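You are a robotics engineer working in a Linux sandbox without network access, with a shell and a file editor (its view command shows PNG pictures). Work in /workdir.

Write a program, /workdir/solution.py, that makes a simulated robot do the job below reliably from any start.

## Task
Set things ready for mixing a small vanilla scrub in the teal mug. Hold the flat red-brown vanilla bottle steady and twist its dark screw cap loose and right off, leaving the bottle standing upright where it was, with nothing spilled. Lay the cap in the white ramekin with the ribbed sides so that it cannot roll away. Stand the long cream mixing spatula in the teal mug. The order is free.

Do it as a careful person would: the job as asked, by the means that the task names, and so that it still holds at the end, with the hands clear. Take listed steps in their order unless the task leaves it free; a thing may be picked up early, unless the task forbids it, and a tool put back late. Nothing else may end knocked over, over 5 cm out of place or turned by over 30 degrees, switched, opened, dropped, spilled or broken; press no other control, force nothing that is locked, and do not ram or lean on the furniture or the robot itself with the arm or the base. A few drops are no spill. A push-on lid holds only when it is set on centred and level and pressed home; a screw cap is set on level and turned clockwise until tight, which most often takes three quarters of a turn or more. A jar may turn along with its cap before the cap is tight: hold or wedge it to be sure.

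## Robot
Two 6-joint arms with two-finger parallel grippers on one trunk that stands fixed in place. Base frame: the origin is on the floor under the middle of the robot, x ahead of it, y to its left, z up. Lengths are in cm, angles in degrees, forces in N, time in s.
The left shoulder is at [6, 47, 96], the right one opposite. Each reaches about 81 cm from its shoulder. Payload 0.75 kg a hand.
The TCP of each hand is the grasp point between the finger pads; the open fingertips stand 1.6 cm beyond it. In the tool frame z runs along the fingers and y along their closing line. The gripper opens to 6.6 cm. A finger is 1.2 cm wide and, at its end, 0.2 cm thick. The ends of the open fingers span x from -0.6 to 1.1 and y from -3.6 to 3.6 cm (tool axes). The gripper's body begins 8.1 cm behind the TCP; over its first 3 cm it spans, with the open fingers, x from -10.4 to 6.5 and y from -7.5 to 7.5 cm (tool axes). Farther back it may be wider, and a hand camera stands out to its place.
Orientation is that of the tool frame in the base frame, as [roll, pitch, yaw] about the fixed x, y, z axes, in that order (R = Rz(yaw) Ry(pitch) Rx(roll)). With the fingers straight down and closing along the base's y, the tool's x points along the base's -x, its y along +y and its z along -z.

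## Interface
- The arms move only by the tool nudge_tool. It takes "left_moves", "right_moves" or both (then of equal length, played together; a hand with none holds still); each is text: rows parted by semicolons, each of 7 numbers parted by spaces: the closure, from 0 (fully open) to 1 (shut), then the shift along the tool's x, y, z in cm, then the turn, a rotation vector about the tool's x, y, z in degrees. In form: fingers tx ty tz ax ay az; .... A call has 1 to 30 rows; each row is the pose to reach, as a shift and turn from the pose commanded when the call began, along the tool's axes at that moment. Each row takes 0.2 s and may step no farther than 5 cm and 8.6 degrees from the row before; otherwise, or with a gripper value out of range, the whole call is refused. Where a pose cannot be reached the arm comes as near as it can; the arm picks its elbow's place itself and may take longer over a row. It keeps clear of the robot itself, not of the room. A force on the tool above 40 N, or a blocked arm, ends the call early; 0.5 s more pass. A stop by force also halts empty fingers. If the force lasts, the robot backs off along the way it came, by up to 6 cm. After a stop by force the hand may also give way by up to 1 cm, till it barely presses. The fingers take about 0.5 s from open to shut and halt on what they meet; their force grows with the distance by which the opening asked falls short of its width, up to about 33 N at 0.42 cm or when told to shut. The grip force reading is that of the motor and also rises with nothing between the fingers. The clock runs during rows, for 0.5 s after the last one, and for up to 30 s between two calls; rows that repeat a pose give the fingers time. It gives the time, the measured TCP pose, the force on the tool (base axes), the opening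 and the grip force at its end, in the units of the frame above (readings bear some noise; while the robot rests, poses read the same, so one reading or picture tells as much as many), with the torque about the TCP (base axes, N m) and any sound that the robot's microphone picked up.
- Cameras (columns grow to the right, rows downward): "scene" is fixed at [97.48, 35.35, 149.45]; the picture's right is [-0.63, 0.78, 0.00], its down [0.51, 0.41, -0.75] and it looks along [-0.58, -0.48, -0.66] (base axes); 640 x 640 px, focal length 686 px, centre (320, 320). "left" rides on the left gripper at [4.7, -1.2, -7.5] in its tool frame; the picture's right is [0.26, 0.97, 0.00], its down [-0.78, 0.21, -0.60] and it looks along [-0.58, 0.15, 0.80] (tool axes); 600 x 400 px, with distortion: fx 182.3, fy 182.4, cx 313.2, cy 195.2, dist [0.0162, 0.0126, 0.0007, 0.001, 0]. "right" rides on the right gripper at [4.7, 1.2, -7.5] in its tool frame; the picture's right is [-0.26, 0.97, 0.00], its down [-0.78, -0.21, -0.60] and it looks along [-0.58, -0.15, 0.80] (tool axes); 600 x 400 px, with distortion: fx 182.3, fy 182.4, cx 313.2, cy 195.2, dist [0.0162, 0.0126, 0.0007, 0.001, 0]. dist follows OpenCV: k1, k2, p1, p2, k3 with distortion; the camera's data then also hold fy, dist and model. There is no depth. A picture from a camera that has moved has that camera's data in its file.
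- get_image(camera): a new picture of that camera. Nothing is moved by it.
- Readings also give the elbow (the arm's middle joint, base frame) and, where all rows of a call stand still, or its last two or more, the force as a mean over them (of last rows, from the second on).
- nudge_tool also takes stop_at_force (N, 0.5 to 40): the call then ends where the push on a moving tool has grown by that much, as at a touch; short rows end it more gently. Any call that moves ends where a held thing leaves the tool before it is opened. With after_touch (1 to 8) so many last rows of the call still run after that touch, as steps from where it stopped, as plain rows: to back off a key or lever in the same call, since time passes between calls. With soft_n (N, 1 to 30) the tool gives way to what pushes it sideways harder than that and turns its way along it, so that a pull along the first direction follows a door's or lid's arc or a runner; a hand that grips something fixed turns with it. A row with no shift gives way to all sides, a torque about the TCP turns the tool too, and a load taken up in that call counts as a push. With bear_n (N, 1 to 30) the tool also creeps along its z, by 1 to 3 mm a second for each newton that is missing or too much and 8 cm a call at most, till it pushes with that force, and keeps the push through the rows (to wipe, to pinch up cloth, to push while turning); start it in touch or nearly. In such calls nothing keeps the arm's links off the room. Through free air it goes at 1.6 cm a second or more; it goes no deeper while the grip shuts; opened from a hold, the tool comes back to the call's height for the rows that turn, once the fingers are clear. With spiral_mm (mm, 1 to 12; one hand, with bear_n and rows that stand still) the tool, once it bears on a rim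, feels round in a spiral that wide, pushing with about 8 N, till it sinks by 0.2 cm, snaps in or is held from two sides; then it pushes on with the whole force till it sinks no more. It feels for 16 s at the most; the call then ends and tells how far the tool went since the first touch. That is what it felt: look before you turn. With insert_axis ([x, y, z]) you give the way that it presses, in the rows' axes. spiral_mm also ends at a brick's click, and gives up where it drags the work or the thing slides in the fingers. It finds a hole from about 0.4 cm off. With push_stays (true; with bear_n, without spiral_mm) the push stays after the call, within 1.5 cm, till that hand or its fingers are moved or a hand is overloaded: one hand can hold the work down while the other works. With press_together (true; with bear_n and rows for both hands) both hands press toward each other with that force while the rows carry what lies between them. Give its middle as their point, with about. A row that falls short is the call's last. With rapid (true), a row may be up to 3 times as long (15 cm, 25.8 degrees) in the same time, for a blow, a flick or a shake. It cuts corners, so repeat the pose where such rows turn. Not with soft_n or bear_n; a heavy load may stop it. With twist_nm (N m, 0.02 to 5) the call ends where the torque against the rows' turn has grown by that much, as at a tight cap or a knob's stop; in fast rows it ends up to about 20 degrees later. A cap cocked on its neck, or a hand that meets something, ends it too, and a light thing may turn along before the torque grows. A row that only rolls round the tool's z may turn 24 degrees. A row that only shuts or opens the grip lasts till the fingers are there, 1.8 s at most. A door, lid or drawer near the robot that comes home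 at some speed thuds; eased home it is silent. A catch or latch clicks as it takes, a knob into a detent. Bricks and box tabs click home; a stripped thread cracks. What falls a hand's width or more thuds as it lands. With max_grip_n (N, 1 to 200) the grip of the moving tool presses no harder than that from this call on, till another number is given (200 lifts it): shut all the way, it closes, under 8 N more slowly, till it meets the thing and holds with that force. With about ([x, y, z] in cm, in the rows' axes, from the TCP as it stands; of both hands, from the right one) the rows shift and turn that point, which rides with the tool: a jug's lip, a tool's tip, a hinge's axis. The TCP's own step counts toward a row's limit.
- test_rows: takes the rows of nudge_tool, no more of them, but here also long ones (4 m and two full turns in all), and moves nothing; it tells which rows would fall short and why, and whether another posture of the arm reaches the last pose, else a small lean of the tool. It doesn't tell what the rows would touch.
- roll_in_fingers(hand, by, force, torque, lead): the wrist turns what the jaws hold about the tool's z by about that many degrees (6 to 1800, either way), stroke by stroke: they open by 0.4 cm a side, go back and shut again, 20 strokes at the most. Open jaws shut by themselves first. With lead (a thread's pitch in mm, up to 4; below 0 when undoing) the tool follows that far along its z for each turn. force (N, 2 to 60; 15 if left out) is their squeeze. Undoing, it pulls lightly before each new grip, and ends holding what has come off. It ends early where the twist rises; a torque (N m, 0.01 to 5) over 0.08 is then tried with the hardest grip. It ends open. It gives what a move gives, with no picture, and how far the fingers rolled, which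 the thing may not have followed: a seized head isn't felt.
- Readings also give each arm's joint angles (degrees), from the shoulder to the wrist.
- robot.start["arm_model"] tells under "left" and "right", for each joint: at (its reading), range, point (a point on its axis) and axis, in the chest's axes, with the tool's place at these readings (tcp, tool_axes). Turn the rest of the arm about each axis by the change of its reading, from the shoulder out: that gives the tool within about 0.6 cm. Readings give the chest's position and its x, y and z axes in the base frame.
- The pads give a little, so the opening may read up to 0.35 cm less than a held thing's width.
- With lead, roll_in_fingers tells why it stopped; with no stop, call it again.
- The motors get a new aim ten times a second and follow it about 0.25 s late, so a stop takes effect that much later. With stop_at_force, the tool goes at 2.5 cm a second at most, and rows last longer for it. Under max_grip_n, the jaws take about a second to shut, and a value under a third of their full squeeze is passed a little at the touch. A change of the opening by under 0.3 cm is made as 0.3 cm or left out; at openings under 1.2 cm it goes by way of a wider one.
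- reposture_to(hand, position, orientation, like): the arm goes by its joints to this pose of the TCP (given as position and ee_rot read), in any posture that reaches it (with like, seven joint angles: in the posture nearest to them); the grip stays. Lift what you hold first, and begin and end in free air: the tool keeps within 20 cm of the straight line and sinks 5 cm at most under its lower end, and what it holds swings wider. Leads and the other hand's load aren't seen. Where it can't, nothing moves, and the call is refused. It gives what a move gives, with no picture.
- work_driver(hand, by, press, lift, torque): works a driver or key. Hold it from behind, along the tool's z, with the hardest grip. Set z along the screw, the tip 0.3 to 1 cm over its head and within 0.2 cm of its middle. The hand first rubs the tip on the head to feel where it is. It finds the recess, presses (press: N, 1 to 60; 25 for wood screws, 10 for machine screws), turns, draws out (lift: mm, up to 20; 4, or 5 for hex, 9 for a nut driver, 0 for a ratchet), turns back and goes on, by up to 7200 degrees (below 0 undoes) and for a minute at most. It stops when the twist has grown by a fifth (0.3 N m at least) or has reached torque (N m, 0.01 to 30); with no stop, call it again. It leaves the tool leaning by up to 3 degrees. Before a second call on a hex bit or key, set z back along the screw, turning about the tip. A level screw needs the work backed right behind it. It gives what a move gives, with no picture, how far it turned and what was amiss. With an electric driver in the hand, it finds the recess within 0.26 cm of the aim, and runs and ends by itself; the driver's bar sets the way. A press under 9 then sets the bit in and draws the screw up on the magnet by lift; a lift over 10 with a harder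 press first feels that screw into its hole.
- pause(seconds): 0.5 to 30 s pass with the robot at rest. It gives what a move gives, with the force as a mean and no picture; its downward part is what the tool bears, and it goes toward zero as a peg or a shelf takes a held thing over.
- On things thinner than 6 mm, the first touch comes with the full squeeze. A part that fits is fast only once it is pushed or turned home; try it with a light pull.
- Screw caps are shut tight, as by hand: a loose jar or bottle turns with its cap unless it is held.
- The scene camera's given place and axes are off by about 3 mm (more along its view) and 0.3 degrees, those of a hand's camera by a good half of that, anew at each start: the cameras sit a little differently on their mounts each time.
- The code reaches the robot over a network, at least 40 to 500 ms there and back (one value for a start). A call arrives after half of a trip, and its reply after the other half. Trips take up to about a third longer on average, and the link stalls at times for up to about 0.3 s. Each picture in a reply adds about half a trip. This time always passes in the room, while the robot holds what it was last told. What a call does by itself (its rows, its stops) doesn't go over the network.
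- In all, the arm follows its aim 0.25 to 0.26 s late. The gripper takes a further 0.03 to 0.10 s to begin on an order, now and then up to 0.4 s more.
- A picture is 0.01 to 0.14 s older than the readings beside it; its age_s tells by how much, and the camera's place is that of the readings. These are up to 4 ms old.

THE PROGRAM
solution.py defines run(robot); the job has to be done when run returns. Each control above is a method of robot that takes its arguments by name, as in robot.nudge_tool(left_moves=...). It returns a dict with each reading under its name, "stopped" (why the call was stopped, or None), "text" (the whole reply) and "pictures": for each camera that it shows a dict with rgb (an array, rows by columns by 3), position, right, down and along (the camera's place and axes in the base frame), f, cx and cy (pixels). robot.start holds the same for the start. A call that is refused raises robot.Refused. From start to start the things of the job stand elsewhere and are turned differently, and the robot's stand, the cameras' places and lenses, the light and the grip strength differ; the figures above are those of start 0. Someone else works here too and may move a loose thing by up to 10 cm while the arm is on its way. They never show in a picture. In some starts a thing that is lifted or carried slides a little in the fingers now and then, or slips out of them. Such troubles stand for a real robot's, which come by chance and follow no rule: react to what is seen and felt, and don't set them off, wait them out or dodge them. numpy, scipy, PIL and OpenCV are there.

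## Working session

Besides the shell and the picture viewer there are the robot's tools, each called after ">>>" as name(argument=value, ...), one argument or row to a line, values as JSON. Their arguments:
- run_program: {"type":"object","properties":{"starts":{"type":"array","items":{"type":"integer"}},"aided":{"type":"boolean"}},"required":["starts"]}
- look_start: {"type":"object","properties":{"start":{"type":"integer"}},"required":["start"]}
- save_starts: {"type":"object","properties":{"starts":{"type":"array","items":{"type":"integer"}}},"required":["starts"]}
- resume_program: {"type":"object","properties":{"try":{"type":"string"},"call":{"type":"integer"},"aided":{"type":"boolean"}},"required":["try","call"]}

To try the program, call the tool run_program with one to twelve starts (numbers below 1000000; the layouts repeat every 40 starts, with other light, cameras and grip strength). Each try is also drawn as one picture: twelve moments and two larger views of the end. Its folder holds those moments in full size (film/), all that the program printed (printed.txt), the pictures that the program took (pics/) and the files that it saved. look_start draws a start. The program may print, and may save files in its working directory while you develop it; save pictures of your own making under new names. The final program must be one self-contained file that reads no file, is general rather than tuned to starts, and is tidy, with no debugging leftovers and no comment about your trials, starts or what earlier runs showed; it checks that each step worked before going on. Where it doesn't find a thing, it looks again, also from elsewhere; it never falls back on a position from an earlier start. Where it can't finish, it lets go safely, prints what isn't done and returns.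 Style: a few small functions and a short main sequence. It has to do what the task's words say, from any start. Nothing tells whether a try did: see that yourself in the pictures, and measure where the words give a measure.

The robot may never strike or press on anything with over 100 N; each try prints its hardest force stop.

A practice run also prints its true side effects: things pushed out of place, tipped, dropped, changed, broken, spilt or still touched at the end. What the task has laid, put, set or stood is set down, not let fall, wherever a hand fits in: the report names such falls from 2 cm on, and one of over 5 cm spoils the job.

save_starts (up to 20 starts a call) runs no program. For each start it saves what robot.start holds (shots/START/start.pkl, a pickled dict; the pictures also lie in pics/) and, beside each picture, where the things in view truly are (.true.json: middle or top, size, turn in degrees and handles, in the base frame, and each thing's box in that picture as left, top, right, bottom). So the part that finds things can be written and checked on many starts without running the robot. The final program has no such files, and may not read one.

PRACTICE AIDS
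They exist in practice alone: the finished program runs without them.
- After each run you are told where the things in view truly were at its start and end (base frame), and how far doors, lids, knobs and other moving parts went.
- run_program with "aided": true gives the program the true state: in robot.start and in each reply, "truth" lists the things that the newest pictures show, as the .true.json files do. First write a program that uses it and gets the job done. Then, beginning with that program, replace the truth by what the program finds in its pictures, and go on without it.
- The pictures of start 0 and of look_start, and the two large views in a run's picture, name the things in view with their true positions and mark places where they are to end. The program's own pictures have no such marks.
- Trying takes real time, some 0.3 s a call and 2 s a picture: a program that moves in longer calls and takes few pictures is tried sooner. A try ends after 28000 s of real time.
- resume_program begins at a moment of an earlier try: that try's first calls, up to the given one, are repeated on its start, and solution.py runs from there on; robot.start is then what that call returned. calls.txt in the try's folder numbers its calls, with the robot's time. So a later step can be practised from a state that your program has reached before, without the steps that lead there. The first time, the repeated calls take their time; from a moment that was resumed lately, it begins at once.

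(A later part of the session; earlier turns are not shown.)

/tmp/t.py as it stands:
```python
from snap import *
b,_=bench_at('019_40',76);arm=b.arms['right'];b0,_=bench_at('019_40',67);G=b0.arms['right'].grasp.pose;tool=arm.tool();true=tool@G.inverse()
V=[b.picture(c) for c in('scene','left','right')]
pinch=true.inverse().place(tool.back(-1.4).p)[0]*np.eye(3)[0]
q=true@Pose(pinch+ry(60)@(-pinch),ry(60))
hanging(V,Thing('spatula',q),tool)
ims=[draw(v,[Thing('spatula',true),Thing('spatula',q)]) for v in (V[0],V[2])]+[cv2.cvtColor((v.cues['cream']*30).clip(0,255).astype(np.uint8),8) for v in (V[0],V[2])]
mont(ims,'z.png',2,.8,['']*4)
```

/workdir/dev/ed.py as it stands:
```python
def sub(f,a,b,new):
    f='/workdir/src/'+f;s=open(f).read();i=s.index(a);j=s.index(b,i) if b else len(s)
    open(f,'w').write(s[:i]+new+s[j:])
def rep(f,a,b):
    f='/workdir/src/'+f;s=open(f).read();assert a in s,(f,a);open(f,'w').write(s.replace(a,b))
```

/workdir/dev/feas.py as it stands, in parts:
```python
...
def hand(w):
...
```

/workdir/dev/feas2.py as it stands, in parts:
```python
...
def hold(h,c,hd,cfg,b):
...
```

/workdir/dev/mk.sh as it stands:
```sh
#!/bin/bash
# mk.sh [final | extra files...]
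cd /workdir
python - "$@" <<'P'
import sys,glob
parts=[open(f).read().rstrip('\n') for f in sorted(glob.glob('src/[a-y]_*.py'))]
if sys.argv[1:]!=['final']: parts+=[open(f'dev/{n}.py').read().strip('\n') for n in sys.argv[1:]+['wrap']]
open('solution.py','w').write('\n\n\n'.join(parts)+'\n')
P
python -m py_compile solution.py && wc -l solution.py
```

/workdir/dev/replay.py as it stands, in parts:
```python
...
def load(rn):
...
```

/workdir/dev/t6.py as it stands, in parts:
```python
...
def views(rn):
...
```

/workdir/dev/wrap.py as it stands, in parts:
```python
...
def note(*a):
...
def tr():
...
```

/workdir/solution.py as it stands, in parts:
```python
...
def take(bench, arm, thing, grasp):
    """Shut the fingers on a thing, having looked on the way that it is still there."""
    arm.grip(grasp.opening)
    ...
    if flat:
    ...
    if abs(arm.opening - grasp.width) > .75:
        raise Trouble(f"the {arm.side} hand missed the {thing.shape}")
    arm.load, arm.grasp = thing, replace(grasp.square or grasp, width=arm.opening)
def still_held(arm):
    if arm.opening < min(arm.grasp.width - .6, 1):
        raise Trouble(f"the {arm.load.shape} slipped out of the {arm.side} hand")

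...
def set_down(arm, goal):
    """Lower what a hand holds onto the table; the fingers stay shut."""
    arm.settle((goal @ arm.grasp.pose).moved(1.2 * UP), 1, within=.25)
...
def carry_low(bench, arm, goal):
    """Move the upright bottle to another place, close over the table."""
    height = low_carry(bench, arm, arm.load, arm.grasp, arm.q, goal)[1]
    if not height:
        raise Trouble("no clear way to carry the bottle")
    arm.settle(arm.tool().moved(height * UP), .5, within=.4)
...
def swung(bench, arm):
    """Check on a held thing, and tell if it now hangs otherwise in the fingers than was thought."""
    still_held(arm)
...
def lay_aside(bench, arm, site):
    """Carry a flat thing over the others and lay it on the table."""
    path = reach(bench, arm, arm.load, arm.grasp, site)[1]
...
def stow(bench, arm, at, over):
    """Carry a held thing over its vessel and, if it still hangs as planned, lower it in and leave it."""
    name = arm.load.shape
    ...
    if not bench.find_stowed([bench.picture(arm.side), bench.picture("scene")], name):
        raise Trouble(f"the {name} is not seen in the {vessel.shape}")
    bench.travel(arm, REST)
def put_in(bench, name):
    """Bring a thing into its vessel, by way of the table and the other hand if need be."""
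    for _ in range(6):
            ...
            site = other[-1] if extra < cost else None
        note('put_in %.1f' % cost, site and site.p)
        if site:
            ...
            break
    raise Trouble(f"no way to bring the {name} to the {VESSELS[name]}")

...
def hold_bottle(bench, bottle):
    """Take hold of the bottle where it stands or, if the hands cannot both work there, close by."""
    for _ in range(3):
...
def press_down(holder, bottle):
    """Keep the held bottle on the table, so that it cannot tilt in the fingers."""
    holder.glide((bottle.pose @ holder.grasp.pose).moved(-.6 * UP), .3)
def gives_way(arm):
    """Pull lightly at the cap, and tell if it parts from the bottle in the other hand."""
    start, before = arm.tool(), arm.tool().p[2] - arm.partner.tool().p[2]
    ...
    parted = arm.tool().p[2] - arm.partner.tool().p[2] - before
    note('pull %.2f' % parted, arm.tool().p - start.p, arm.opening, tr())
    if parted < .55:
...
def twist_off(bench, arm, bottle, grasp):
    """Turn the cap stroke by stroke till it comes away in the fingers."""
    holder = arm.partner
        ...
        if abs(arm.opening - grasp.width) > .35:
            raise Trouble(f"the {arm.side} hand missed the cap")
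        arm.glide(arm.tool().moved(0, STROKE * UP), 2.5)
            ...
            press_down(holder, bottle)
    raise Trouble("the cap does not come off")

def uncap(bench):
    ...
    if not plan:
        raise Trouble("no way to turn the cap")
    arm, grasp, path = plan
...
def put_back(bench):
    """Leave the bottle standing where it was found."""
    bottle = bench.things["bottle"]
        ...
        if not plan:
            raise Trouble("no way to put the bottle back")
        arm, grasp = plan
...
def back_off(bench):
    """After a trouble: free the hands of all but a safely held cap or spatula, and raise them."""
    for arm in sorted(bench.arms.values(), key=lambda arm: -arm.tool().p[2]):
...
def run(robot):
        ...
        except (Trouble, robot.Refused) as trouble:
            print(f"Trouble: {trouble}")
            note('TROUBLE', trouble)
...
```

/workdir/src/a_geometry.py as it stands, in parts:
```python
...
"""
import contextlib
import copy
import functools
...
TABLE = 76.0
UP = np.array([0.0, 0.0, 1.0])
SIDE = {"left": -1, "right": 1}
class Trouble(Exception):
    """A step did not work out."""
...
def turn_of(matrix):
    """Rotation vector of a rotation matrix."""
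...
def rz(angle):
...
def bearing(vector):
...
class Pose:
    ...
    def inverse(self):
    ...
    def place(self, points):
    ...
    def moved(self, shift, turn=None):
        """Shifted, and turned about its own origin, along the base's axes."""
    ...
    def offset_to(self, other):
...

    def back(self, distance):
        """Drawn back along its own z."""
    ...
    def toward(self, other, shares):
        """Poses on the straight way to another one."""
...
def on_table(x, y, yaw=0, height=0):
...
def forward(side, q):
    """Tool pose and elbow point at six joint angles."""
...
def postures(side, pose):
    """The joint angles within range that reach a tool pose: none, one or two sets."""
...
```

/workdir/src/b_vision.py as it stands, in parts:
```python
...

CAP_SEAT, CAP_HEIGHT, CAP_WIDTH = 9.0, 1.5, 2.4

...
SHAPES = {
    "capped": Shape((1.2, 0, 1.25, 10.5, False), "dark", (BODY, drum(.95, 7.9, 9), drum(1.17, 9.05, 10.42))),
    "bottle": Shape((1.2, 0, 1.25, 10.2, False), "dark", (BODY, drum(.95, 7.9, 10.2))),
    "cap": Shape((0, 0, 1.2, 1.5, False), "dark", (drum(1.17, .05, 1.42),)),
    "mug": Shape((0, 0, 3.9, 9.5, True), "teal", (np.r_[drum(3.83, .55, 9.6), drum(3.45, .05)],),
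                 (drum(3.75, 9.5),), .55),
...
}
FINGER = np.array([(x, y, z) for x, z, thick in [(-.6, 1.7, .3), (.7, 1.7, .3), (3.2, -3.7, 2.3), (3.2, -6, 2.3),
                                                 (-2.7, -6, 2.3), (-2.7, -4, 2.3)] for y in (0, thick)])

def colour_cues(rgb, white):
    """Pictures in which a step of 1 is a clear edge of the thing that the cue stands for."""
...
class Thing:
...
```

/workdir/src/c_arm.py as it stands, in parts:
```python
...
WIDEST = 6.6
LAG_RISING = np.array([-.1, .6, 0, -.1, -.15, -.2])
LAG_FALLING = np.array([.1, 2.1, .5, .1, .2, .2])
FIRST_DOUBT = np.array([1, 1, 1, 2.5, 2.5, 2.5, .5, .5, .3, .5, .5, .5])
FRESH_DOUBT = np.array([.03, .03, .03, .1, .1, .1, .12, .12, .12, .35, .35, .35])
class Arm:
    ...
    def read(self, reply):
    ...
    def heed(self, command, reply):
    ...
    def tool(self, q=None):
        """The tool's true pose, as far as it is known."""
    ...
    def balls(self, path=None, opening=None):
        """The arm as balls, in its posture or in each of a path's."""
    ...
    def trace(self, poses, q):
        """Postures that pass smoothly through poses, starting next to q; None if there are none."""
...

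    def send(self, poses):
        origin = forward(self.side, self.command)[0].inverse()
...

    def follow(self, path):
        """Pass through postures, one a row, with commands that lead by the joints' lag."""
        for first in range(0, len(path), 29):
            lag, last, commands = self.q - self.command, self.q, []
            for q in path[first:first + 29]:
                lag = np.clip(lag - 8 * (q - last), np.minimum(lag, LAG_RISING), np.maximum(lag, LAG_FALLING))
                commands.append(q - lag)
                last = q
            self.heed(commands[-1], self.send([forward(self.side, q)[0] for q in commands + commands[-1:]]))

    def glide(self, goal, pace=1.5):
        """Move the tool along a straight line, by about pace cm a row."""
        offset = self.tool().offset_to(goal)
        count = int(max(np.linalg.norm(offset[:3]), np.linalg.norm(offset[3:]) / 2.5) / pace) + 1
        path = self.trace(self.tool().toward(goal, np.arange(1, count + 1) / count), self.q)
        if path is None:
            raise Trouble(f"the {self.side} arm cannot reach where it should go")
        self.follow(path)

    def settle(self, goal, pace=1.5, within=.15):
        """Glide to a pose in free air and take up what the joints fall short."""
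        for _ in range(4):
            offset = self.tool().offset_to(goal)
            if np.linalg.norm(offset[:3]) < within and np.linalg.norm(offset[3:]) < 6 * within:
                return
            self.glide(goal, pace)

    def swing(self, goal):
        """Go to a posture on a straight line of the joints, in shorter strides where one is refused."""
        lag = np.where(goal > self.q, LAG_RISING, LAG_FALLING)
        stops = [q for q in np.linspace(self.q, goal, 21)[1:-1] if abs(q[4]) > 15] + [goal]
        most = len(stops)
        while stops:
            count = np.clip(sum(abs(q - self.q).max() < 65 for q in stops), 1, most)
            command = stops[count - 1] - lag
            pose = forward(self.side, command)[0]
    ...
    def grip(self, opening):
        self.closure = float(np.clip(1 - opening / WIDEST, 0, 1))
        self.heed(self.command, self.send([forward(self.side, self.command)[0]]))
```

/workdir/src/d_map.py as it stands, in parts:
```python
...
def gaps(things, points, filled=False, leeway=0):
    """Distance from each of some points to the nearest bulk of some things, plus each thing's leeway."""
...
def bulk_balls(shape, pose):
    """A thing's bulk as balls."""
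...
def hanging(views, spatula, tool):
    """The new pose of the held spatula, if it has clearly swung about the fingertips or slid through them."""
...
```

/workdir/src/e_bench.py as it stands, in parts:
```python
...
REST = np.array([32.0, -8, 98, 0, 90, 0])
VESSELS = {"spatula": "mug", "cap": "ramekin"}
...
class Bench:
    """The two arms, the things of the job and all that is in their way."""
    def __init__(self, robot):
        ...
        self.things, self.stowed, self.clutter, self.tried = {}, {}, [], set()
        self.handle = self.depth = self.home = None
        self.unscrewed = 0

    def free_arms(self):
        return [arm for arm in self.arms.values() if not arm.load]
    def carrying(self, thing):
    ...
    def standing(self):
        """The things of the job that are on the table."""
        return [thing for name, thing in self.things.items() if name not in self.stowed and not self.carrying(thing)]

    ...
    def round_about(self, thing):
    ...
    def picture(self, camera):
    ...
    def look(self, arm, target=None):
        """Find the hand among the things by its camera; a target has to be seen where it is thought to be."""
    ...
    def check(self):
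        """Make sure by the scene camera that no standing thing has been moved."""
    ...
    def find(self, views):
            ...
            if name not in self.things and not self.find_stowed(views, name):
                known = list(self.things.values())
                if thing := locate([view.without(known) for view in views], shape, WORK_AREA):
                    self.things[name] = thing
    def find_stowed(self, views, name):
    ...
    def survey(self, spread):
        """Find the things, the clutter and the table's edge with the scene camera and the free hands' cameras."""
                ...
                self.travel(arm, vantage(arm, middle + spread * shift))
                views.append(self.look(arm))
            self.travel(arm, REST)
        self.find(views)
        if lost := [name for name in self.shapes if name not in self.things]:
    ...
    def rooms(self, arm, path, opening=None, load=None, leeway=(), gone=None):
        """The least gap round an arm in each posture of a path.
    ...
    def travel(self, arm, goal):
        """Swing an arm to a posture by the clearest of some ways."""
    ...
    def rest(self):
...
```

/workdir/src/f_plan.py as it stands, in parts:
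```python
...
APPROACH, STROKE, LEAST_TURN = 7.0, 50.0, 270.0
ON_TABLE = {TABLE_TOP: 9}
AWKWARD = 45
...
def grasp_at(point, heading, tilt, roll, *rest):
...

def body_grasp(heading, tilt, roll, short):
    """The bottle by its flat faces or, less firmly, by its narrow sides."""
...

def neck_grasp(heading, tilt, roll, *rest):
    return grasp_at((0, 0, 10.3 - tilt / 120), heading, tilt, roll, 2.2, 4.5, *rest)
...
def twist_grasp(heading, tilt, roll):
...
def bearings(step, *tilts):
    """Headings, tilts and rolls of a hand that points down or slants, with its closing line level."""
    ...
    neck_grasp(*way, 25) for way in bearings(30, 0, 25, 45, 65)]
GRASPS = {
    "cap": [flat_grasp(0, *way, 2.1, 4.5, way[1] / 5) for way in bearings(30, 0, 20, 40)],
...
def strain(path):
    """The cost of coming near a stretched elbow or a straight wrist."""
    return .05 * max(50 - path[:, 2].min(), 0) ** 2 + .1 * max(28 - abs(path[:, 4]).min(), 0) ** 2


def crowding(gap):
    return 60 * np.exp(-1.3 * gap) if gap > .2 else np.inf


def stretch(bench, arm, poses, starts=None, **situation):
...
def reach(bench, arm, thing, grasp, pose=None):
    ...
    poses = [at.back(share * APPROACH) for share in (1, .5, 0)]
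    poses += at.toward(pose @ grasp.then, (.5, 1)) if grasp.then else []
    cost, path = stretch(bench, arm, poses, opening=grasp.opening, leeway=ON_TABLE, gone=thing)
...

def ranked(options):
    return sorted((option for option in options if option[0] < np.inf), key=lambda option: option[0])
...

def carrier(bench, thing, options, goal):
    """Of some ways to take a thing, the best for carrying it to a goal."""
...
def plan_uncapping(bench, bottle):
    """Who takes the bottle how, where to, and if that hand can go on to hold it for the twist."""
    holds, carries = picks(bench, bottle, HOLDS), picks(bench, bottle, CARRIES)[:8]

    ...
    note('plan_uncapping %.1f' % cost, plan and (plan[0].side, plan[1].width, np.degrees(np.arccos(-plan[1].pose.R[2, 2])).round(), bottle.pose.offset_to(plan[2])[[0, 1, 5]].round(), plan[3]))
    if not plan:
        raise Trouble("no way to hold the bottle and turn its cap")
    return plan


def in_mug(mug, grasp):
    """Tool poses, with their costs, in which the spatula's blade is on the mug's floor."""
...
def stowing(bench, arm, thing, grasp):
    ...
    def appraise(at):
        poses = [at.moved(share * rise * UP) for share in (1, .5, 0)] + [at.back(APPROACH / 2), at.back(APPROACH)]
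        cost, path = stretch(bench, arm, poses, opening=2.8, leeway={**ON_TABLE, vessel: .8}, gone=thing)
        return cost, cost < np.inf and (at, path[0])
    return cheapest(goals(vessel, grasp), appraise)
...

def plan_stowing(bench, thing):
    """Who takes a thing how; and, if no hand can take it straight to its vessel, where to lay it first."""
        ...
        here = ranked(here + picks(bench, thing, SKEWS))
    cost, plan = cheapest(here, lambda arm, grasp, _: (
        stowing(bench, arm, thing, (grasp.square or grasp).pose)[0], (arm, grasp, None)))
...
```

View /workdir/dev/z.png

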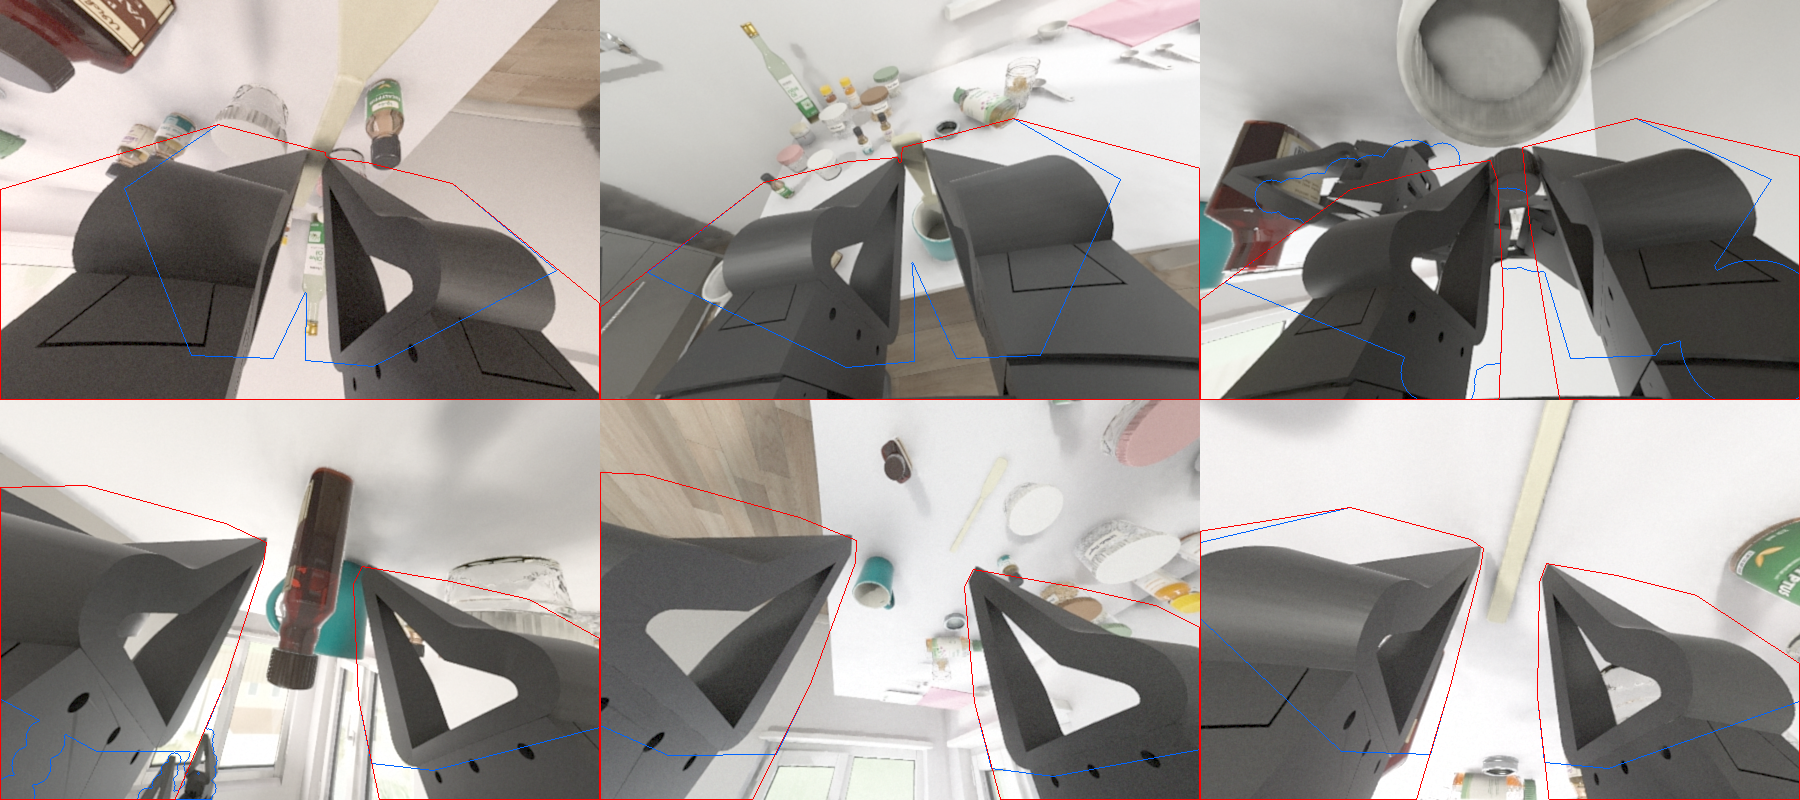

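```bash
cd /workdir/dev; python - <<'P'
import re
s=open('t.py').read()
s=re.sub(r'    G=F\(.*\n','    G=np.array([(x,y,z) for x,z,*ys in [(-.6,1.7,0,.3),(.7,1.7,0,.3),(2.7,-4.2,.3,2.3),(2.3,-5.2,.3,4),(2.5,-8,.4,4.2),(-2.7,-8,.5,4.2),(-2.7,-4,.4,2.3)] for y in ys])\n',s)
open('t.py','w').write(s)
P
python t.py
```

```text
(no output)
```

View /workdir/dev/z.png

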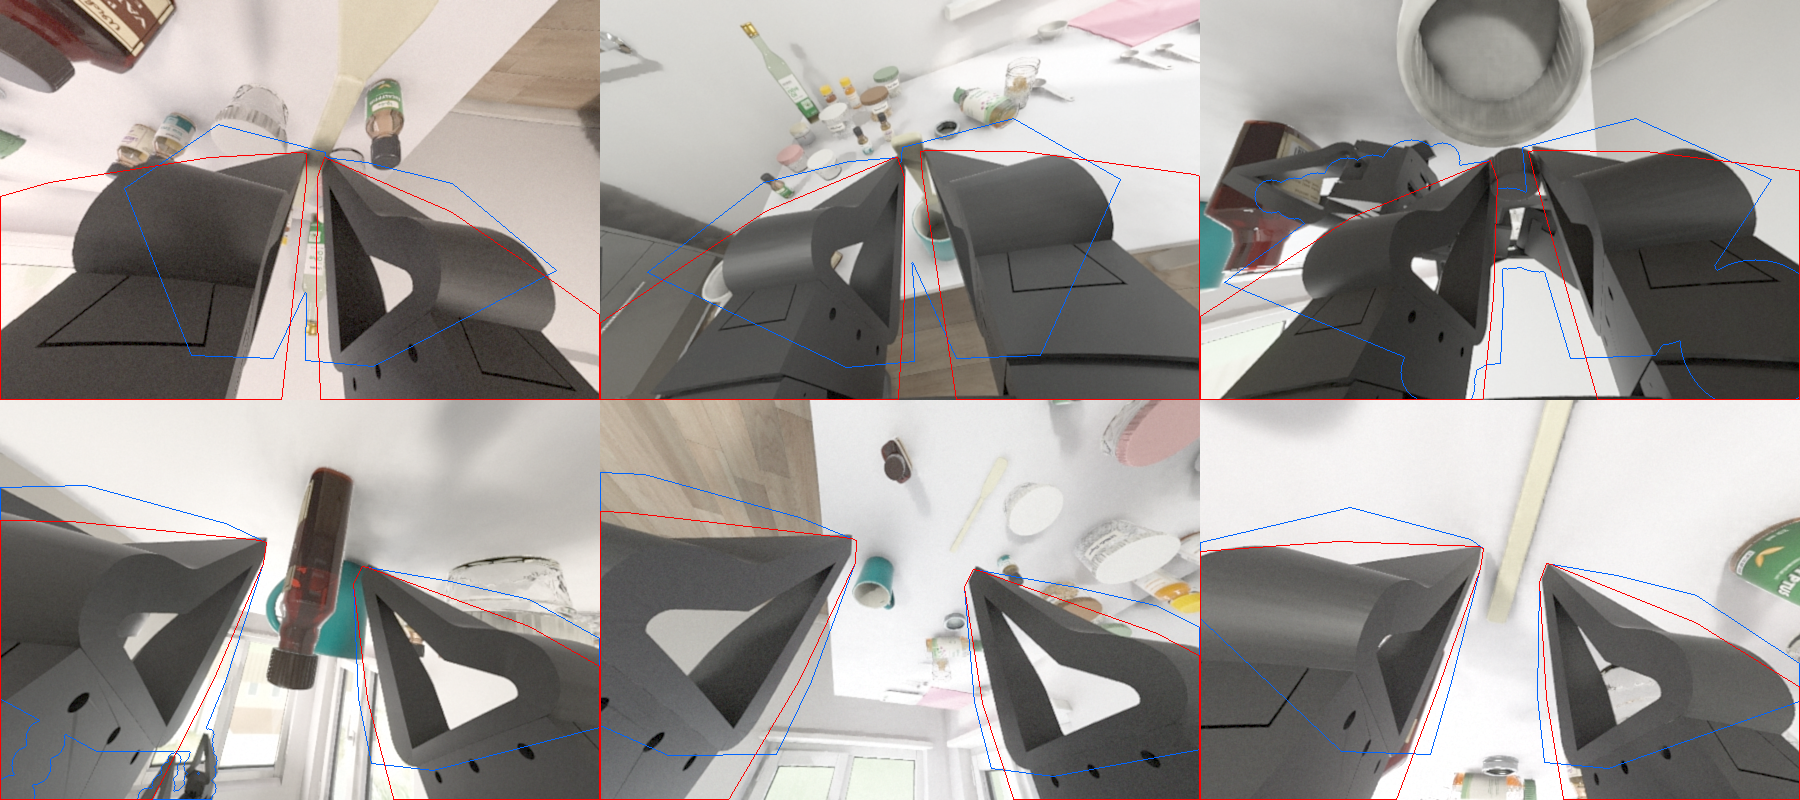

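```bash
cd /workdir/dev; cat > /tmp/e.py <<'P'
import sys;sys.path.insert(0,'/workdir/dev')
from ed import *
rep('a_geometry.py','import contextlib\n','import collections\nimport contextlib\n')
rep('a_geometry.py','''    def back(self, distance):''','''    def span_to(self, other):
        """The length of the way to another pose, with 2.5 degrees counted as 1 cm."""
        offset = self.offset_to(other)
        return max(np.linalg.norm(offset[:3]), np.linalg.norm(offset[3:]) / 2.5)

    def back(self, distance):''')
sub('b_vision.py','FINGER = np.array','def colour_cues','''FINGER = np.array([(x, y, z) for x, z, *sides in [
    (-.6, 1.7, 0, .3), (.7, 1.7, 0, .3), (2.8, -4.2, .3, 2.3), (2.4, -5.2, .3, 4), (2.5, -8, .4, 4.2),
    (-2.7, -8, .5, 4.2), (-2.7, -4, .4, 2.3)] for y in sides])


''')
sub('c_arm.py','    def follow(self','    def swing(','''    def follow(self, path):
        """Pass through postures, about one a row, with commands that lead by the joints' lag."""
        lag = np.clip(self.q - self.command, LAG_RISING - MOST_PUSH, LAG_FALLING + MOST_PUSH)
        commands = [self.command]
        for last, q in zip([self.q] + path, path):
            lag = np.clip(lag - 8 * (q - last), np.minimum(lag, LAG_RISING), np.maximum(lag, LAG_FALLING))
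            span = forward(self.side, commands[-1])[0].span_to(forward(self.side, q - lag)[0])
            commands.extend(np.linspace(commands[-1], q - lag, int(span / 3.2) + 2)[1:])
        for first in range(1, len(commands), 29):
            rows = commands[first:first + 29]
            self.heed(rows[-1], self.send(rows + rows[-1:]))

    def line_to(self, goal, pace):
        """Postures on a straight line of the tool, about pace cm apart; None if they are out of reach."""
        count = int(self.tool().span_to(goal) / pace) + 1
        return self.trace(self.tool().toward(goal, np.arange(1, count + 1) / count), self.q)

    def glide(self, goal, pace=1.5):
        path = self.line_to(goal, pace)
        if path is None:
            raise Trouble(f"the {self.side} arm cannot reach where it should go")
        self.follow(path)

    def settle(self, goal, pace=1.5, within=.15):
        """Glide to a pose in free air and take up what the joints fall short."""
        for _ in range(4):
            offset = self.tool().offset_to(goal)
            if np.linalg.norm(offset[:3]) < within and np.linalg.norm(offset[3:]) < 6 * within:
                return
            self.glide(goal, pace)
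        note('unsettled', self.side, self.tool().offset_to(goal), self.q - self.command)
        if self.tool().span_to(goal) > within + .6:
            raise Trouble(f"something is in the way of the {self.side} hand")

''')
sub('c_arm.py','    def send(self','        text =','''    def send(self, commands):
        origin = forward(self.side, self.command)[0].inverse()
        steps = [origin @ forward(self.side, q)[0] for q in commands]
        rows = [(self.closure, *step.p, *turn_of(step.R)) for step in steps]
''')
rep('c_arm.py','self.send([forward(self.side, self.command)[0]])','self.send([self.command])')
rep('c_arm.py','FIRST_DOUBT = ','MOST_PUSH = 2.0\nFIRST_DOUBT = ')

rep('e_bench.py','''        self.handle = self.depth = self.home = None
        self.unscrewed = 0
''','''        self.handle = self.depth = self.home = self.last_grasp = None
        self.unscrewed, self.setbacks = 0, collections.Counter()
''')
rep('e_bench.py','''    def free_arms(self):''','''    def cap_is_off(self):
        self.shapes.update(bottle="bottle", cap="cap")
        self.things["bottle"].shape = "bottle"

    def free_arms(self):''')
rep('e_bench.py','''                known = list(self.things.values())
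''','''                known = list(self.things.values()) + (self.clutter if name == "cap" else [])
''')
rep('e_bench.py','''                views.append(self.look(arm))
''','''                views.append(self.look(arm))
            views.append(self.picture("scene"))
''')

sub('f_plan.py','def body_grasp','def neck_grasp','''def body_grasp(heading, tilt, roll, height, short):
    """The bottle by its flat faces or, less firmly, by its narrow sides."""
    faces = heading % 180 == 0
    point = rz(heading) @ [-short * (1.3 if faces else .5), 0, height]
    return grasp_at(point, heading, tilt, roll, *((2.5, 5.5, 0) if faces else (4.6, WIDEST, 12)))


''')
sub('f_plan.py','HOLDS = ','GRASPS = ','''HOLDS = [body_grasp(*way, height, 1) for tilt, height in ((52, 3.6), (60, 4), (68, 4.6), (75, 5.5), (80, 6.1))
         for way in bearings(90, tilt)]
TWISTS = [twist_grasp(*way) for way in bearings(20, 0, 20, 35, 48)]
CARRIES = [body_grasp(*way, 5.5, 0) for way in bearings(90, 0, 25, 50)]
NECK_CARRIES = [neck_grasp(*way, 25) for way in bearings(30, 0, 25, 45, 65)]
''')
sub('f_plan.py','    return .05 * max(50','\n\n\ndef crowding','''    shortfalls = np.array([50 - path[:, 2].min(), 40 - path[:, 2].min(), 28 - abs(path[:, 4]).min()])
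    return shortfalls.clip(0) ** 2 @ [.05, .3, .1]''')
sub('f_plan.py','    poses += at.toward','def ranked','''    if grasp.then:
        poses += at.toward(pose @ grasp.then, (.5, 1)) + [(pose @ grasp.then).moved(4 * UP)]
    cost, path = stretch(bench, arm, poses, opening=grasp.opening, leeway=ON_TABLE, gone=thing)
    if grasp.square and cost < np.inf:
        swept = pose.toward(pose @ grasp.then @ grasp.square.pose.inverse(), np.linspace(.2, 1, 5))
        points = np.array([bulk_balls(thing.shape, step)[:, :3] for step in swept])
        cost += crowding(gaps(bench.round_about(thing), points).min() + .3)
    return cost + grasp.cost + 12 * bench.setbacks[grasp], path


''')
rep('f_plan.py','def carrier(','''def bottle_picks(bench, bottle):
    """The best ways to take the bottle for carrying; a loosened cap is no hold."""
    loosened = bench.unscrewed and bottle.shape == "capped"
    return picks(bench, bottle, CARRIES + ([] if loosened else NECK_CARRIES))


def carrier(''')
rep('f_plan.py','picks(bench, bottle, CARRIES)[:8]','bottle_picks(bench, bottle)[:8]')
rep('f_plan.py','''def in_mug(''','''def plan_making_way(bench, thing):
    """Who takes the bottle how and where to, so that a hand gets at a thing."""
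    bottle, trial = bench.things["bottle"], copy.copy(bench)
    carries = bottle_picks(bench, bottle)[:8]

    def ease(**changes):
        trial.things = {**bench.things, **changes}
        return min([cost for cost, *_ in stowing_picks(trial, thing)], default=np.inf)

    def appraise(site):
        cost, way = carrier(bench, bottle, carries, site)
        return (cost + ease(bottle=Thing(bottle.shape, site)), (*way, site)) if way else (np.inf, None)

    least = ease(bottle=None)
    places = sites(bench, bottle, [0], 3) if least < np.inf else []
    plan = cheapest([(3 * cost, site) for cost, site in places], appraise, least)[1]
    note('plan_making_way', least, plan and bottle.pose.offset_to(plan[2]))
    if not plan:
        raise Trouble(f"no way to bring the {thing.shape} to its place")
    return plan


def in_mug(''')
rep('f_plan.py','''        poses = [at.moved(share * rise * UP) for share in (1, .5, 0)] + [at.back(APPROACH / 2), at.back(APPROACH)]
''','''        poses = [at.moved(share * rise * UP) for share in (1, .5, 0)]
        poses += [at.back(APPROACH / 2), at.back(APPROACH)] if thing.shape == "spatula" else []
''')
rep('f_plan.py','leeway={**ON_TABLE, vessel: .8}','leeway={**ON_TABLE, vessel: .6}')
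sub('f_plan.py','def plan_stowing','    cost, plan = cheapest(here','''def stowing_picks(bench, thing):
    """The ways to take the cap or the spatula; askew only where no square way is easy."""
    found = picks(bench, thing, GRASPS[thing.shape])
    if thing.shape == "spatula" and not (found and found[0][0] < 25):
        return ranked(found + picks(bench, thing, SKEWS))
    return found


def plan_stowing(bench, thing):
    """Who takes a thing how; and, if no hand can take it straight to its vessel, where to lay it first."""
    here = stowing_picks(bench, thing)
''')
rep('f_plan.py','''    if not plan:
        raise Trouble(f"no way to bring the {thing.shape} to its place")
    return plan
''' + '@@','') if 0 else None
s=open('/workdir/src/f_plan.py').read();i=s.rindex('    if not plan:');open('/workdir/src/f_plan.py','w').write(s[:i]+'    return plan\n')
P
python /tmp/e.py
cat > ../src/g_steps.py <<'P'
# ---------------------------------------------------------------- handling things

def come_up(bench, arm, grasp, path):
    bench.last_grasp = grasp
    arm.grip(grasp.opening)
    bench.travel(arm, path[0])


def take(bench, arm, thing, grasp):
    """Shut the fingers on a thing, having looked on the way that it is still there."""
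    come_up(bench, arm, grasp, reach(bench, arm, thing, grasp)[1])
    bench.check()
    flat = grasp.pose.p[2] < 2.5
    for back, within in ((APPROACH / 2, .4), (.5 * flat, .15)):
        bench.look(arm, thing)
        arm.settle((thing.pose @ grasp.pose).back(back), within=within)
    bench.look(arm, thing)
    if flat:
        for pose in filter(None, (grasp.pose, grasp.then)):
            arm.glide((thing.pose @ pose).moved(-.5 * UP), .4)
    else:
        arm.settle(thing.pose @ grasp.pose)
    note('at', (thing.pose @ grasp.pose).offset_to(arm.tool()))
    arm.grip(0)
    note('took', thing.shape, arm.opening, (thing.pose @ grasp.pose).offset_to(arm.tool()), tr())
    if abs(arm.opening - grasp.width) > .75:
        raise Trouble(f"the {arm.side} hand missed the {thing.shape}")
    arm.load, arm.grasp = thing, replace(grasp.square or grasp, width=arm.opening)


def still_held(arm):
    if arm.opening < .6:
        raise Trouble(f"the {arm.load.shape} slipped out of the {arm.side} hand")


def lift(arm, height, pace=1.5):
    """Raise a hand by up to some height, as far as its arm reaches without being stretched."""
    for rise in np.arange(height, .9, -1):
        path = arm.line_to(arm.tool().moved(rise * UP), pace)
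        if path and (rise <= 3 or path[-1][2] > min(arm.q[2], 40)):
            return arm.follow(path)


def set_down(arm, goal):
    """Lower what a hand holds onto the table; the fingers stay shut."""
    arm.settle((goal @ arm.grasp.pose).moved(1.2 * UP), 1, within=.25)
    arm.glide((goal @ arm.grasp.pose).moved(-.3 * UP), .3)
    note('set', goal.offset_to(arm.load.pose), arm.opening, tr())
    still_held(arm)
    arm.load.pose = on_table(*arm.load.pose.p[:2], bearing(arm.load.pose.R[:, 0]))
    arm.load = None


def let_go(bench, arm, opening):
    """Open a hand and draw it away by the clearest of some straight ways."""
    arm.load = None
    arm.grip(opening)
    ways = []
    for back, rise in ((APPROACH, .3), (4, 4), (0, APPROACH), (4, .3), (0, 3)):
        if path := arm.line_to(arm.tool().back(back).moved(rise * UP), 1):
            crowded = 7 * np.exp(-bench.rooms(arm, path, leeway=ON_TABLE)).mean()
            ways.append((crowded + rise / 10 + abs(APPROACH - np.hypot(back, rise)), back, rise))
    if not ways:
        raise Trouble(f"the {arm.side} hand cannot draw back")
    _, back, rise = min(ways)
    note('let_go', np.array(ways).round(1).tolist())
    arm.glide(arm.tool().back(back).moved(rise * UP))


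def swung(bench, arm):
    """Check on a held thing, and tell if it now hangs otherwise in the fingers than was thought."""
    still_held(arm)
    if arm.load.shape != "spatula":
        return False
    pose = hanging([bench.picture(camera) for camera in ("scene", *SIDE)], arm.load, arm.tool())
    if pose:
        arm.load.pose, arm.grasp = pose, replace(arm.grasp, pose=pose.inverse() @ arm.tool())
    return bool(pose)


def lay_aside(bench, arm, site):
    """Carry a flat thing over the others and lay it on the table."""
    path = reach(bench, arm, arm.load, arm.grasp, site)[1]
    bench.travel(arm, arm.postures((site @ arm.grasp.pose).moved(3 * UP), path[-1])[0])
    if not swung(bench, arm):
        set_down(arm, site)
        let_go(bench, arm, arm.grasp.opening)
        bench.rest()


def watch(bench, arm, vessel):
    """Make sure that a vessel is still in its place, by each camera that is free to look."""
    bench.check()
    bench.look(arm, vessel)
    if arm.partner.closure < 1:
        bench.look(arm.partner, vessel)


def stow(bench, arm, at, over):
    """Carry a held thing over its vessel and, if it still hangs as planned, lower it in and leave it."""
    name = arm.load.shape
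    vessel = bench.things[VESSELS[name]]
    within = at.moved(-vessel.pose.p)
    bench.tried.add(name)
    bench.travel(arm, over)
    if swung(bench, arm):
        return
    for height, pace in ((SHAPES[vessel.shape].bulk[3], 1.5), (2, 1)):
        watch(bench, arm, vessel)
        arm.settle(within.moved(vessel.pose.p + height * UP), pace, within=.25)
    watch(bench, arm, vessel)
    arm.glide(within.moved(vessel.pose.p), .4)
    note('stow', within.moved(vessel.pose.p).offset_to(arm.tool()), tr())
    still_held(arm)
    let_go(bench, arm, arm.grasp.width + (1.6 if name == "spatula" else .6))
    arm.grip(WIDEST)
    del bench.things[name]
    if not bench.find_stowed([bench.look(arm), bench.picture("scene")], name):
        raise Trouble(f"the {name} is not seen in the {vessel.shape}")
    bench.travel(arm, REST)


def put_in(bench, name):
    """Bring a thing into its vessel, by way of the table and the other hand if need be."""
    for _ in range(7):
        if name in bench.stowed:
            return
        thing, site = bench.things[name], None
        arm = bench.carrying(thing)
        if not arm:
            plan = plan_stowing(bench, thing)
            if not plan:
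                move_bottle(bench, *plan_making_way(bench, thing))
                continue
            arm, grasp, site = plan
            take(bench, arm, thing, grasp)
            lift(arm, 6)
        if swung(bench, arm):
            site = None
        cost, plan = (np.inf, None) if site else stowing(bench, arm, thing, arm.grasp.pose)
        if not site and cost > AWKWARD:
            extra, other = relay(bench, thing, [(0, arm, arm.grasp, None)])
            site = other[-1] if extra < cost else None
        note('put_in %.1f' % cost, site and site.p)
        if site:
            lay_aside(bench, arm, site)
        elif plan:
            stow(bench, arm, *plan)
        else:
            break
    raise Trouble(f"no way to bring the {name} to the {VESSELS[name]}")


# ---------------------------------------------------------------- the bottle

def carry_low(bench, arm, goal):
    """Move the upright bottle to another place, close over the table."""
    height = low_carry(bench, arm, arm.load, arm.grasp, arm.q, goal)[1]
    if not height:
        raise Trouble("no clear way to carry the bottle")
    arm.settle(arm.tool().moved(height * UP), .5, within=.4)
    still_held(arm)
    arm.glide((goal @ arm.grasp.pose).moved(height * UP), .8)
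    still_held(arm)
    set_down(arm, goal)


def move_bottle(bench, arm, grasp, site, keep_hold=False):
    """Take the bottle and stand it on a site, which may be its own."""
    bottle = bench.things["bottle"]
    stays = site is bottle.pose
    take(bench, arm, bottle, grasp)
    bench.home = bench.home or bottle.pose
    if not stays:
        carry_low(bench, arm, site)
    arm.load = None
    if not keep_hold:
        let_go(bench, arm, grasp.opening)
        bench.rest()


def hold_bottle(bench, bottle):
    """Take hold of the bottle where it stands or, if the hands cannot both work there, close by."""
    for _ in range(3):
        holder, grasp, site, ready = plan_uncapping(bench, bottle)
        move_bottle(bench, holder, grasp, site, ready)
        if ready:
            return holder
    raise Trouble("no way to hold the bottle and turn its cap")


def press_down(holder, bottle):
    """Keep the held bottle on the table, so that it cannot tilt in the fingers."""
    holder.glide((bottle.pose @ holder.grasp.pose).moved(-.6 * UP), .3)


def gives_way(arm):
    """Pull lightly at the cap, and tell if it parts from the bottle in the other hand."""
    start, before = arm.tool(), arm.tool().p[2] - arm.partner.tool().p[2]
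    with contextlib.suppress(Stopped):
        arm.glide(start.moved(1.4 * UP), .35)
    parted = arm.tool().p[2] - arm.partner.tool().p[2] - before
    note('pull %.2f' % parted, arm.tool().p - start.p, arm.opening, tr())
    if parted < .55:
        arm.glide(start, .4)
    return parted >= .55


def twist_off(bench, arm, bottle, grasp):
    """Turn the cap stroke by stroke till it comes away in the fingers."""
    holder = arm.partner
    for _ in range(24):
        drift = (holder.tool().p - bottle.pose.place(holder.grasp.pose.p)) * [1, 1, 0]
        start = Pose(bottle.pose.p + drift + (grasp.pose.p[2] + min(bench.unscrewed / 1200, .3)) * UP, grasp.pose.R)
        arm.settle(start, 2.5, within=.2)
        arm.grip(0)
        note('stroke', bench.unscrewed, arm.opening, start.offset_to(arm.tool())[:3], tr())
        if bench.unscrewed > LEAST_TURN and 1.4 < arm.opening < BARE_NECK:
            bench.cap_is_off()
        if not BARE_NECK <= arm.opening < 2.55:
            raise Trouble(f"the {arm.side} hand missed the cap")
        arm.glide(arm.tool().moved(0, STROKE * UP), 2.5)
        bench.unscrewed += STROKE
        note('turned', start.offset_to(arm.tool())[:3], (bottle.pose @ holder.grasp.pose).offset_to(holder.tool())[:3], tr())
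        if bench.unscrewed > LEAST_TURN and gives_way(arm):
            return
        arm.grip(3.8)
        if bench.unscrewed > LEAST_TURN:
            press_down(holder, bottle)
    raise Trouble("the cap does not come off")


def uncap(bench):
    bottle = bench.things["bottle"]
    if bottle.shape != "capped":
        return
    holder = hold_bottle(bench, bottle)
    press_down(holder, bottle)
    twists = picks(bench, bottle, TWISTS, on_table(*bottle.pose.p[:2]), [holder.partner])
    plan = twister(twists, holder, holder.balls())[1]
    if not plan:
        raise Trouble("no way to turn the cap")
    arm, grasp, path = plan
    come_up(bench, arm, grasp, path)
    for back in (APPROACH / 2, 1.5):
        bench.look(arm)
        arm.settle((on_table(*bottle.pose.p[:2]) @ grasp.pose).back(back), within=.3)
    bench.look(arm)
    twist_off(bench, arm, bottle, grasp)
    cap = Thing("cap", Pose(arm.tool().p - (grasp.pose.p[2] - CAP_SEAT) * UP, np.eye(3)))
    held = replace(grasp, pose=cap.pose.inverse() @ arm.tool(), then=None)
    lift(arm, 2.5, .5)
    if arm.opening < BARE_NECK:
        raise Trouble(f"the cap slipped out of the {arm.side} hand")
    arm.load, arm.grasp, bench.things["cap"] = cap, held, cap
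    bench.cap_is_off()
    if not stowing(bench, arm, cap, held.pose)[0] < AWKWARD:
        bench.travel(arm, REST)
        put_back(bench)


def put_back(bench):
    """Leave the bottle standing where it was found."""
    bottle = bench.things["bottle"]
    away = bench.home and np.linalg.norm(bottle.pose.offset_to(bench.home) / [1, 1, 1, 10, 10, 10]) > 1.5
    for arm in bench.free_arms():
        if arm.closure == 1:
            if away and low_carry(bench, arm, bottle, arm.grasp, arm.q, bench.home)[1]:
                arm.load, away = bottle, False
                carry_low(bench, arm, bench.home)
            let_go(bench, arm, arm.grasp.opening)
    bench.rest()
    if away:
        plan = carrier(bench, bottle, bottle_picks(bench, bottle) + picks(bench, bottle, HOLDS), bench.home)[1]
        if not plan:
            raise Trouble("no way to put the bottle back")
        move_bottle(bench, *plan, bench.home)


# ---------------------------------------------------------------- the job

def back_off(bench):
    """After a trouble: free the hands of all but a safely held cap or spatula, and raise them."""
    bench.setbacks[bench.last_grasp] += 1
    for arm in sorted(bench.arms.values(), key=lambda arm: -arm.tool().p[2]):
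        with contextlib.suppress(Trouble, bench.robot.Refused):
            if arm.load:
                arm.grip(0)
            if arm.load and arm.opening < .6:
                bench.things = {name: thing for name, thing in bench.things.items() if thing is not arm.load}
                arm.load = None
            if arm.load and arm.load.shape in VESSELS:
                lift(arm, np.clip(TABLE + 27 - arm.tool().p[2], 0, 12))
            elif arm.tool().p[2] < TABLE + 20:
                if arm.load:
                    set_down(arm, on_table(*arm.load.pose.p[:2], bearing(arm.load.pose.R[:, 0])))
                let_go(bench, arm, max(arm.opening + 1.5, 3.6))
            if not arm.load:
                arm.grip(WIDEST)


def give_up(bench):
    """Lay down what the hands still hold, and say what is not done."""
    for arm in bench.arms.values():
        with contextlib.suppress(Trouble, bench.robot.Refused):
            places = sites(bench, arm.load, range(-180, 180, 45), 4) if arm.load else []
            site = cheapest(places, lambda site: (reach(bench, arm, arm.load, arm.grasp, site)[0], site))[1]
            if site:
                lay_aside(bench, arm, site)
    undone = [f"the {name} is not in the {vessel}" for name, vessel in VESSELS.items() if name not in bench.stowed]
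    print("Not done:", "; ".join(undone) or "the bottle may not be back in its place")


def run(robot):
    bench = Bench(robot)
    for attempt in range(ATTEMPTS):
        try:
            bench.survey(spread=1 + attempt % 3 / 2)
            put_in(bench, "spatula")
            uncap(bench)
            put_in(bench, "cap")
            put_back(bench)
            bench.check()
            return print("Done.")
        except (Trouble, robot.Refused) as trouble:
            print(f"Trouble: {trouble}")
            note('TROUBLE', trouble)
            back_off(bench)
    give_up(bench)


ATTEMPTS = 5
P
python - <<'P'
import sys;sys.path.insert(0,'/workdir/dev')
from ed import *
rep('b_vision.py','CAP_SEAT, CAP_HEIGHT, CAP_WIDTH = 9.0, 1.5, 2.4','CAP_SEAT, BARE_NECK = 9.0, 1.9')
rep('e_bench.py','''        return [thing for name, thing in self.things.items() if name not in self.stowed and not self.carrying(thing)]''','''        return [thing for name, thing in self.things.items() if name not in self.stowed and not self.carrying(thing)]''')
P
cd /workdir; grep -n "CAP_HEIGHT\|CAP_WIDTH" src/*; bash dev/mk.sh; cd dev; sed -i 's/    try: plan_stowing(b,b.things\[.spatula.\])/    try: plan_stowing(b,b.things["spatula"]) or plan_making_way(b,b.things["spatula"])/' p2.py
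(python p2.py $(seq 0 19) > /tmp/a.txt 2>&1 & python p2.py $(seq 20 39) > /tmp/b.txt 2>&1; wait); cat /tmp/a.txt /tmp/b.txt | sed 's/plan_stowing //;s/np.float64//g;s/array//;s/spatula //'
```

```text
1660 solution.py
0 88.2 ('left', (-4.0), (0.0), None, ([   7.,  -12., -118.]))
1 8.4 ('left', (-4.0), (0.0), None, None)
2 16.2 ('left', (-3.0), (20.0), None, None)
3 57.2 ('left', (-5.0), (20.0), None, ([-6., -0., 30.]))
4 41.1 ('left', (-3.0), (40.0), None, ([-9., -2.,  0.]))
5 21.9 ('left', (-3.0), (30.0), None, ([ -2.,   1., -30.]))
6 29.1 ('left', (-4.0), (0.0), None, None)
7 77.1 ('left', (-3.0), (20.0), None, ([  -8.,    3., -120.]))
8 4.7 ('left', (-4.0), (0.0), None, None)
9 11.2 ('left', (-6.0), (20.0), None, None)
10 33.1 ('right', (-5.0), (20.0), None, None)
11 8.1 ('left', (-6.0), (30.0), None, None)
12 17.3 ('left', (-5.0), (20.0), None, ([-2., -1., 30.]))
13 29.1 ('left', (-3.0), (20.0), None, None)
14 51.7 ('left', (-0.0), (30.0), None, ([ -3.,  -1., -30.]))
15 49.8 ('left', (-4.0), (0.0), None, ([-11., -16.,   0.]))
16 4.2 ('right', (-5.0), (20.0), None, None)
17 51.6 ('left', (-3.0), (30.0), ((18.0), (0.0)), ([ 1., -2., 30.]))
18 13.9 ('left', (-7.0), (0.0), None, None)
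19 6.7 ('left', (-5.0), (20.0), None, None)
20 8.8 ('left', (-7.0), (40.0), None, None)
21 15.4 ('left', (-5.0), (20.0), None, None)
22 62.5 ('left', (3.0), (20.0), None, ([ -2.,  -7., -30.]))
23 55.5 ('left', (-3.0), (20.0), None, ([  -8.,    4., -150.]))
24 34.9 ('left', (-5.0), (20.0), None, None)
25 94.1 ('left', (-2.0), (40.0), None, ([-20.,   8., -90.]))
26 52.6 ('left', (-5.0), (20.0), None, ([  2., -13.,   0.]))
27 4.2 ('left', (-5.0), (40.0), None, None)
28 84.7 ('left', (-5.0), (40.0), ((-50.0), (5.0)), None)
29 228.6 ('left', (-2.0), (30.0), ((35.0), (0.0)), ([ -4.,  -7., -30.]))
30 11.0 ('right', (-8.0), (40.0), None, None)
31 69.4 ('left', (-2.0), (30.0), None, ([  -5.,   -7., -118.]))
32 164.3 ('left', (-4.0), (20.0), ((-50.0), (5.0)), ([-15., -17., -90.]))
33 67.6 ('left', (1.0), (20.0), None, ([-0.,  1., 30.]))
34 29.8 ('right', (-8.0), (40.0), None, None)
35 2.8 ('right', (-5.0), (30.0), None, None)
36 2.9 ('left', (-4.0), (0.0), None, None)
37 15.2 ('left', (-8.0), (40.0), None, None)
38 40.3 ('left', (-6.0), (0.0), None, None)
39 inf None
plan_making_way 76.98627564042619 [-4.5 -3.3  0.   0.   0.   0. ]
```

```bash
cd /workdir; sed -i 's/            lift(arm, 6)$/            lift(arm, 12)/' src/g_steps.py; bash dev/mk.sh
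```

```text
1660 solution.py
```

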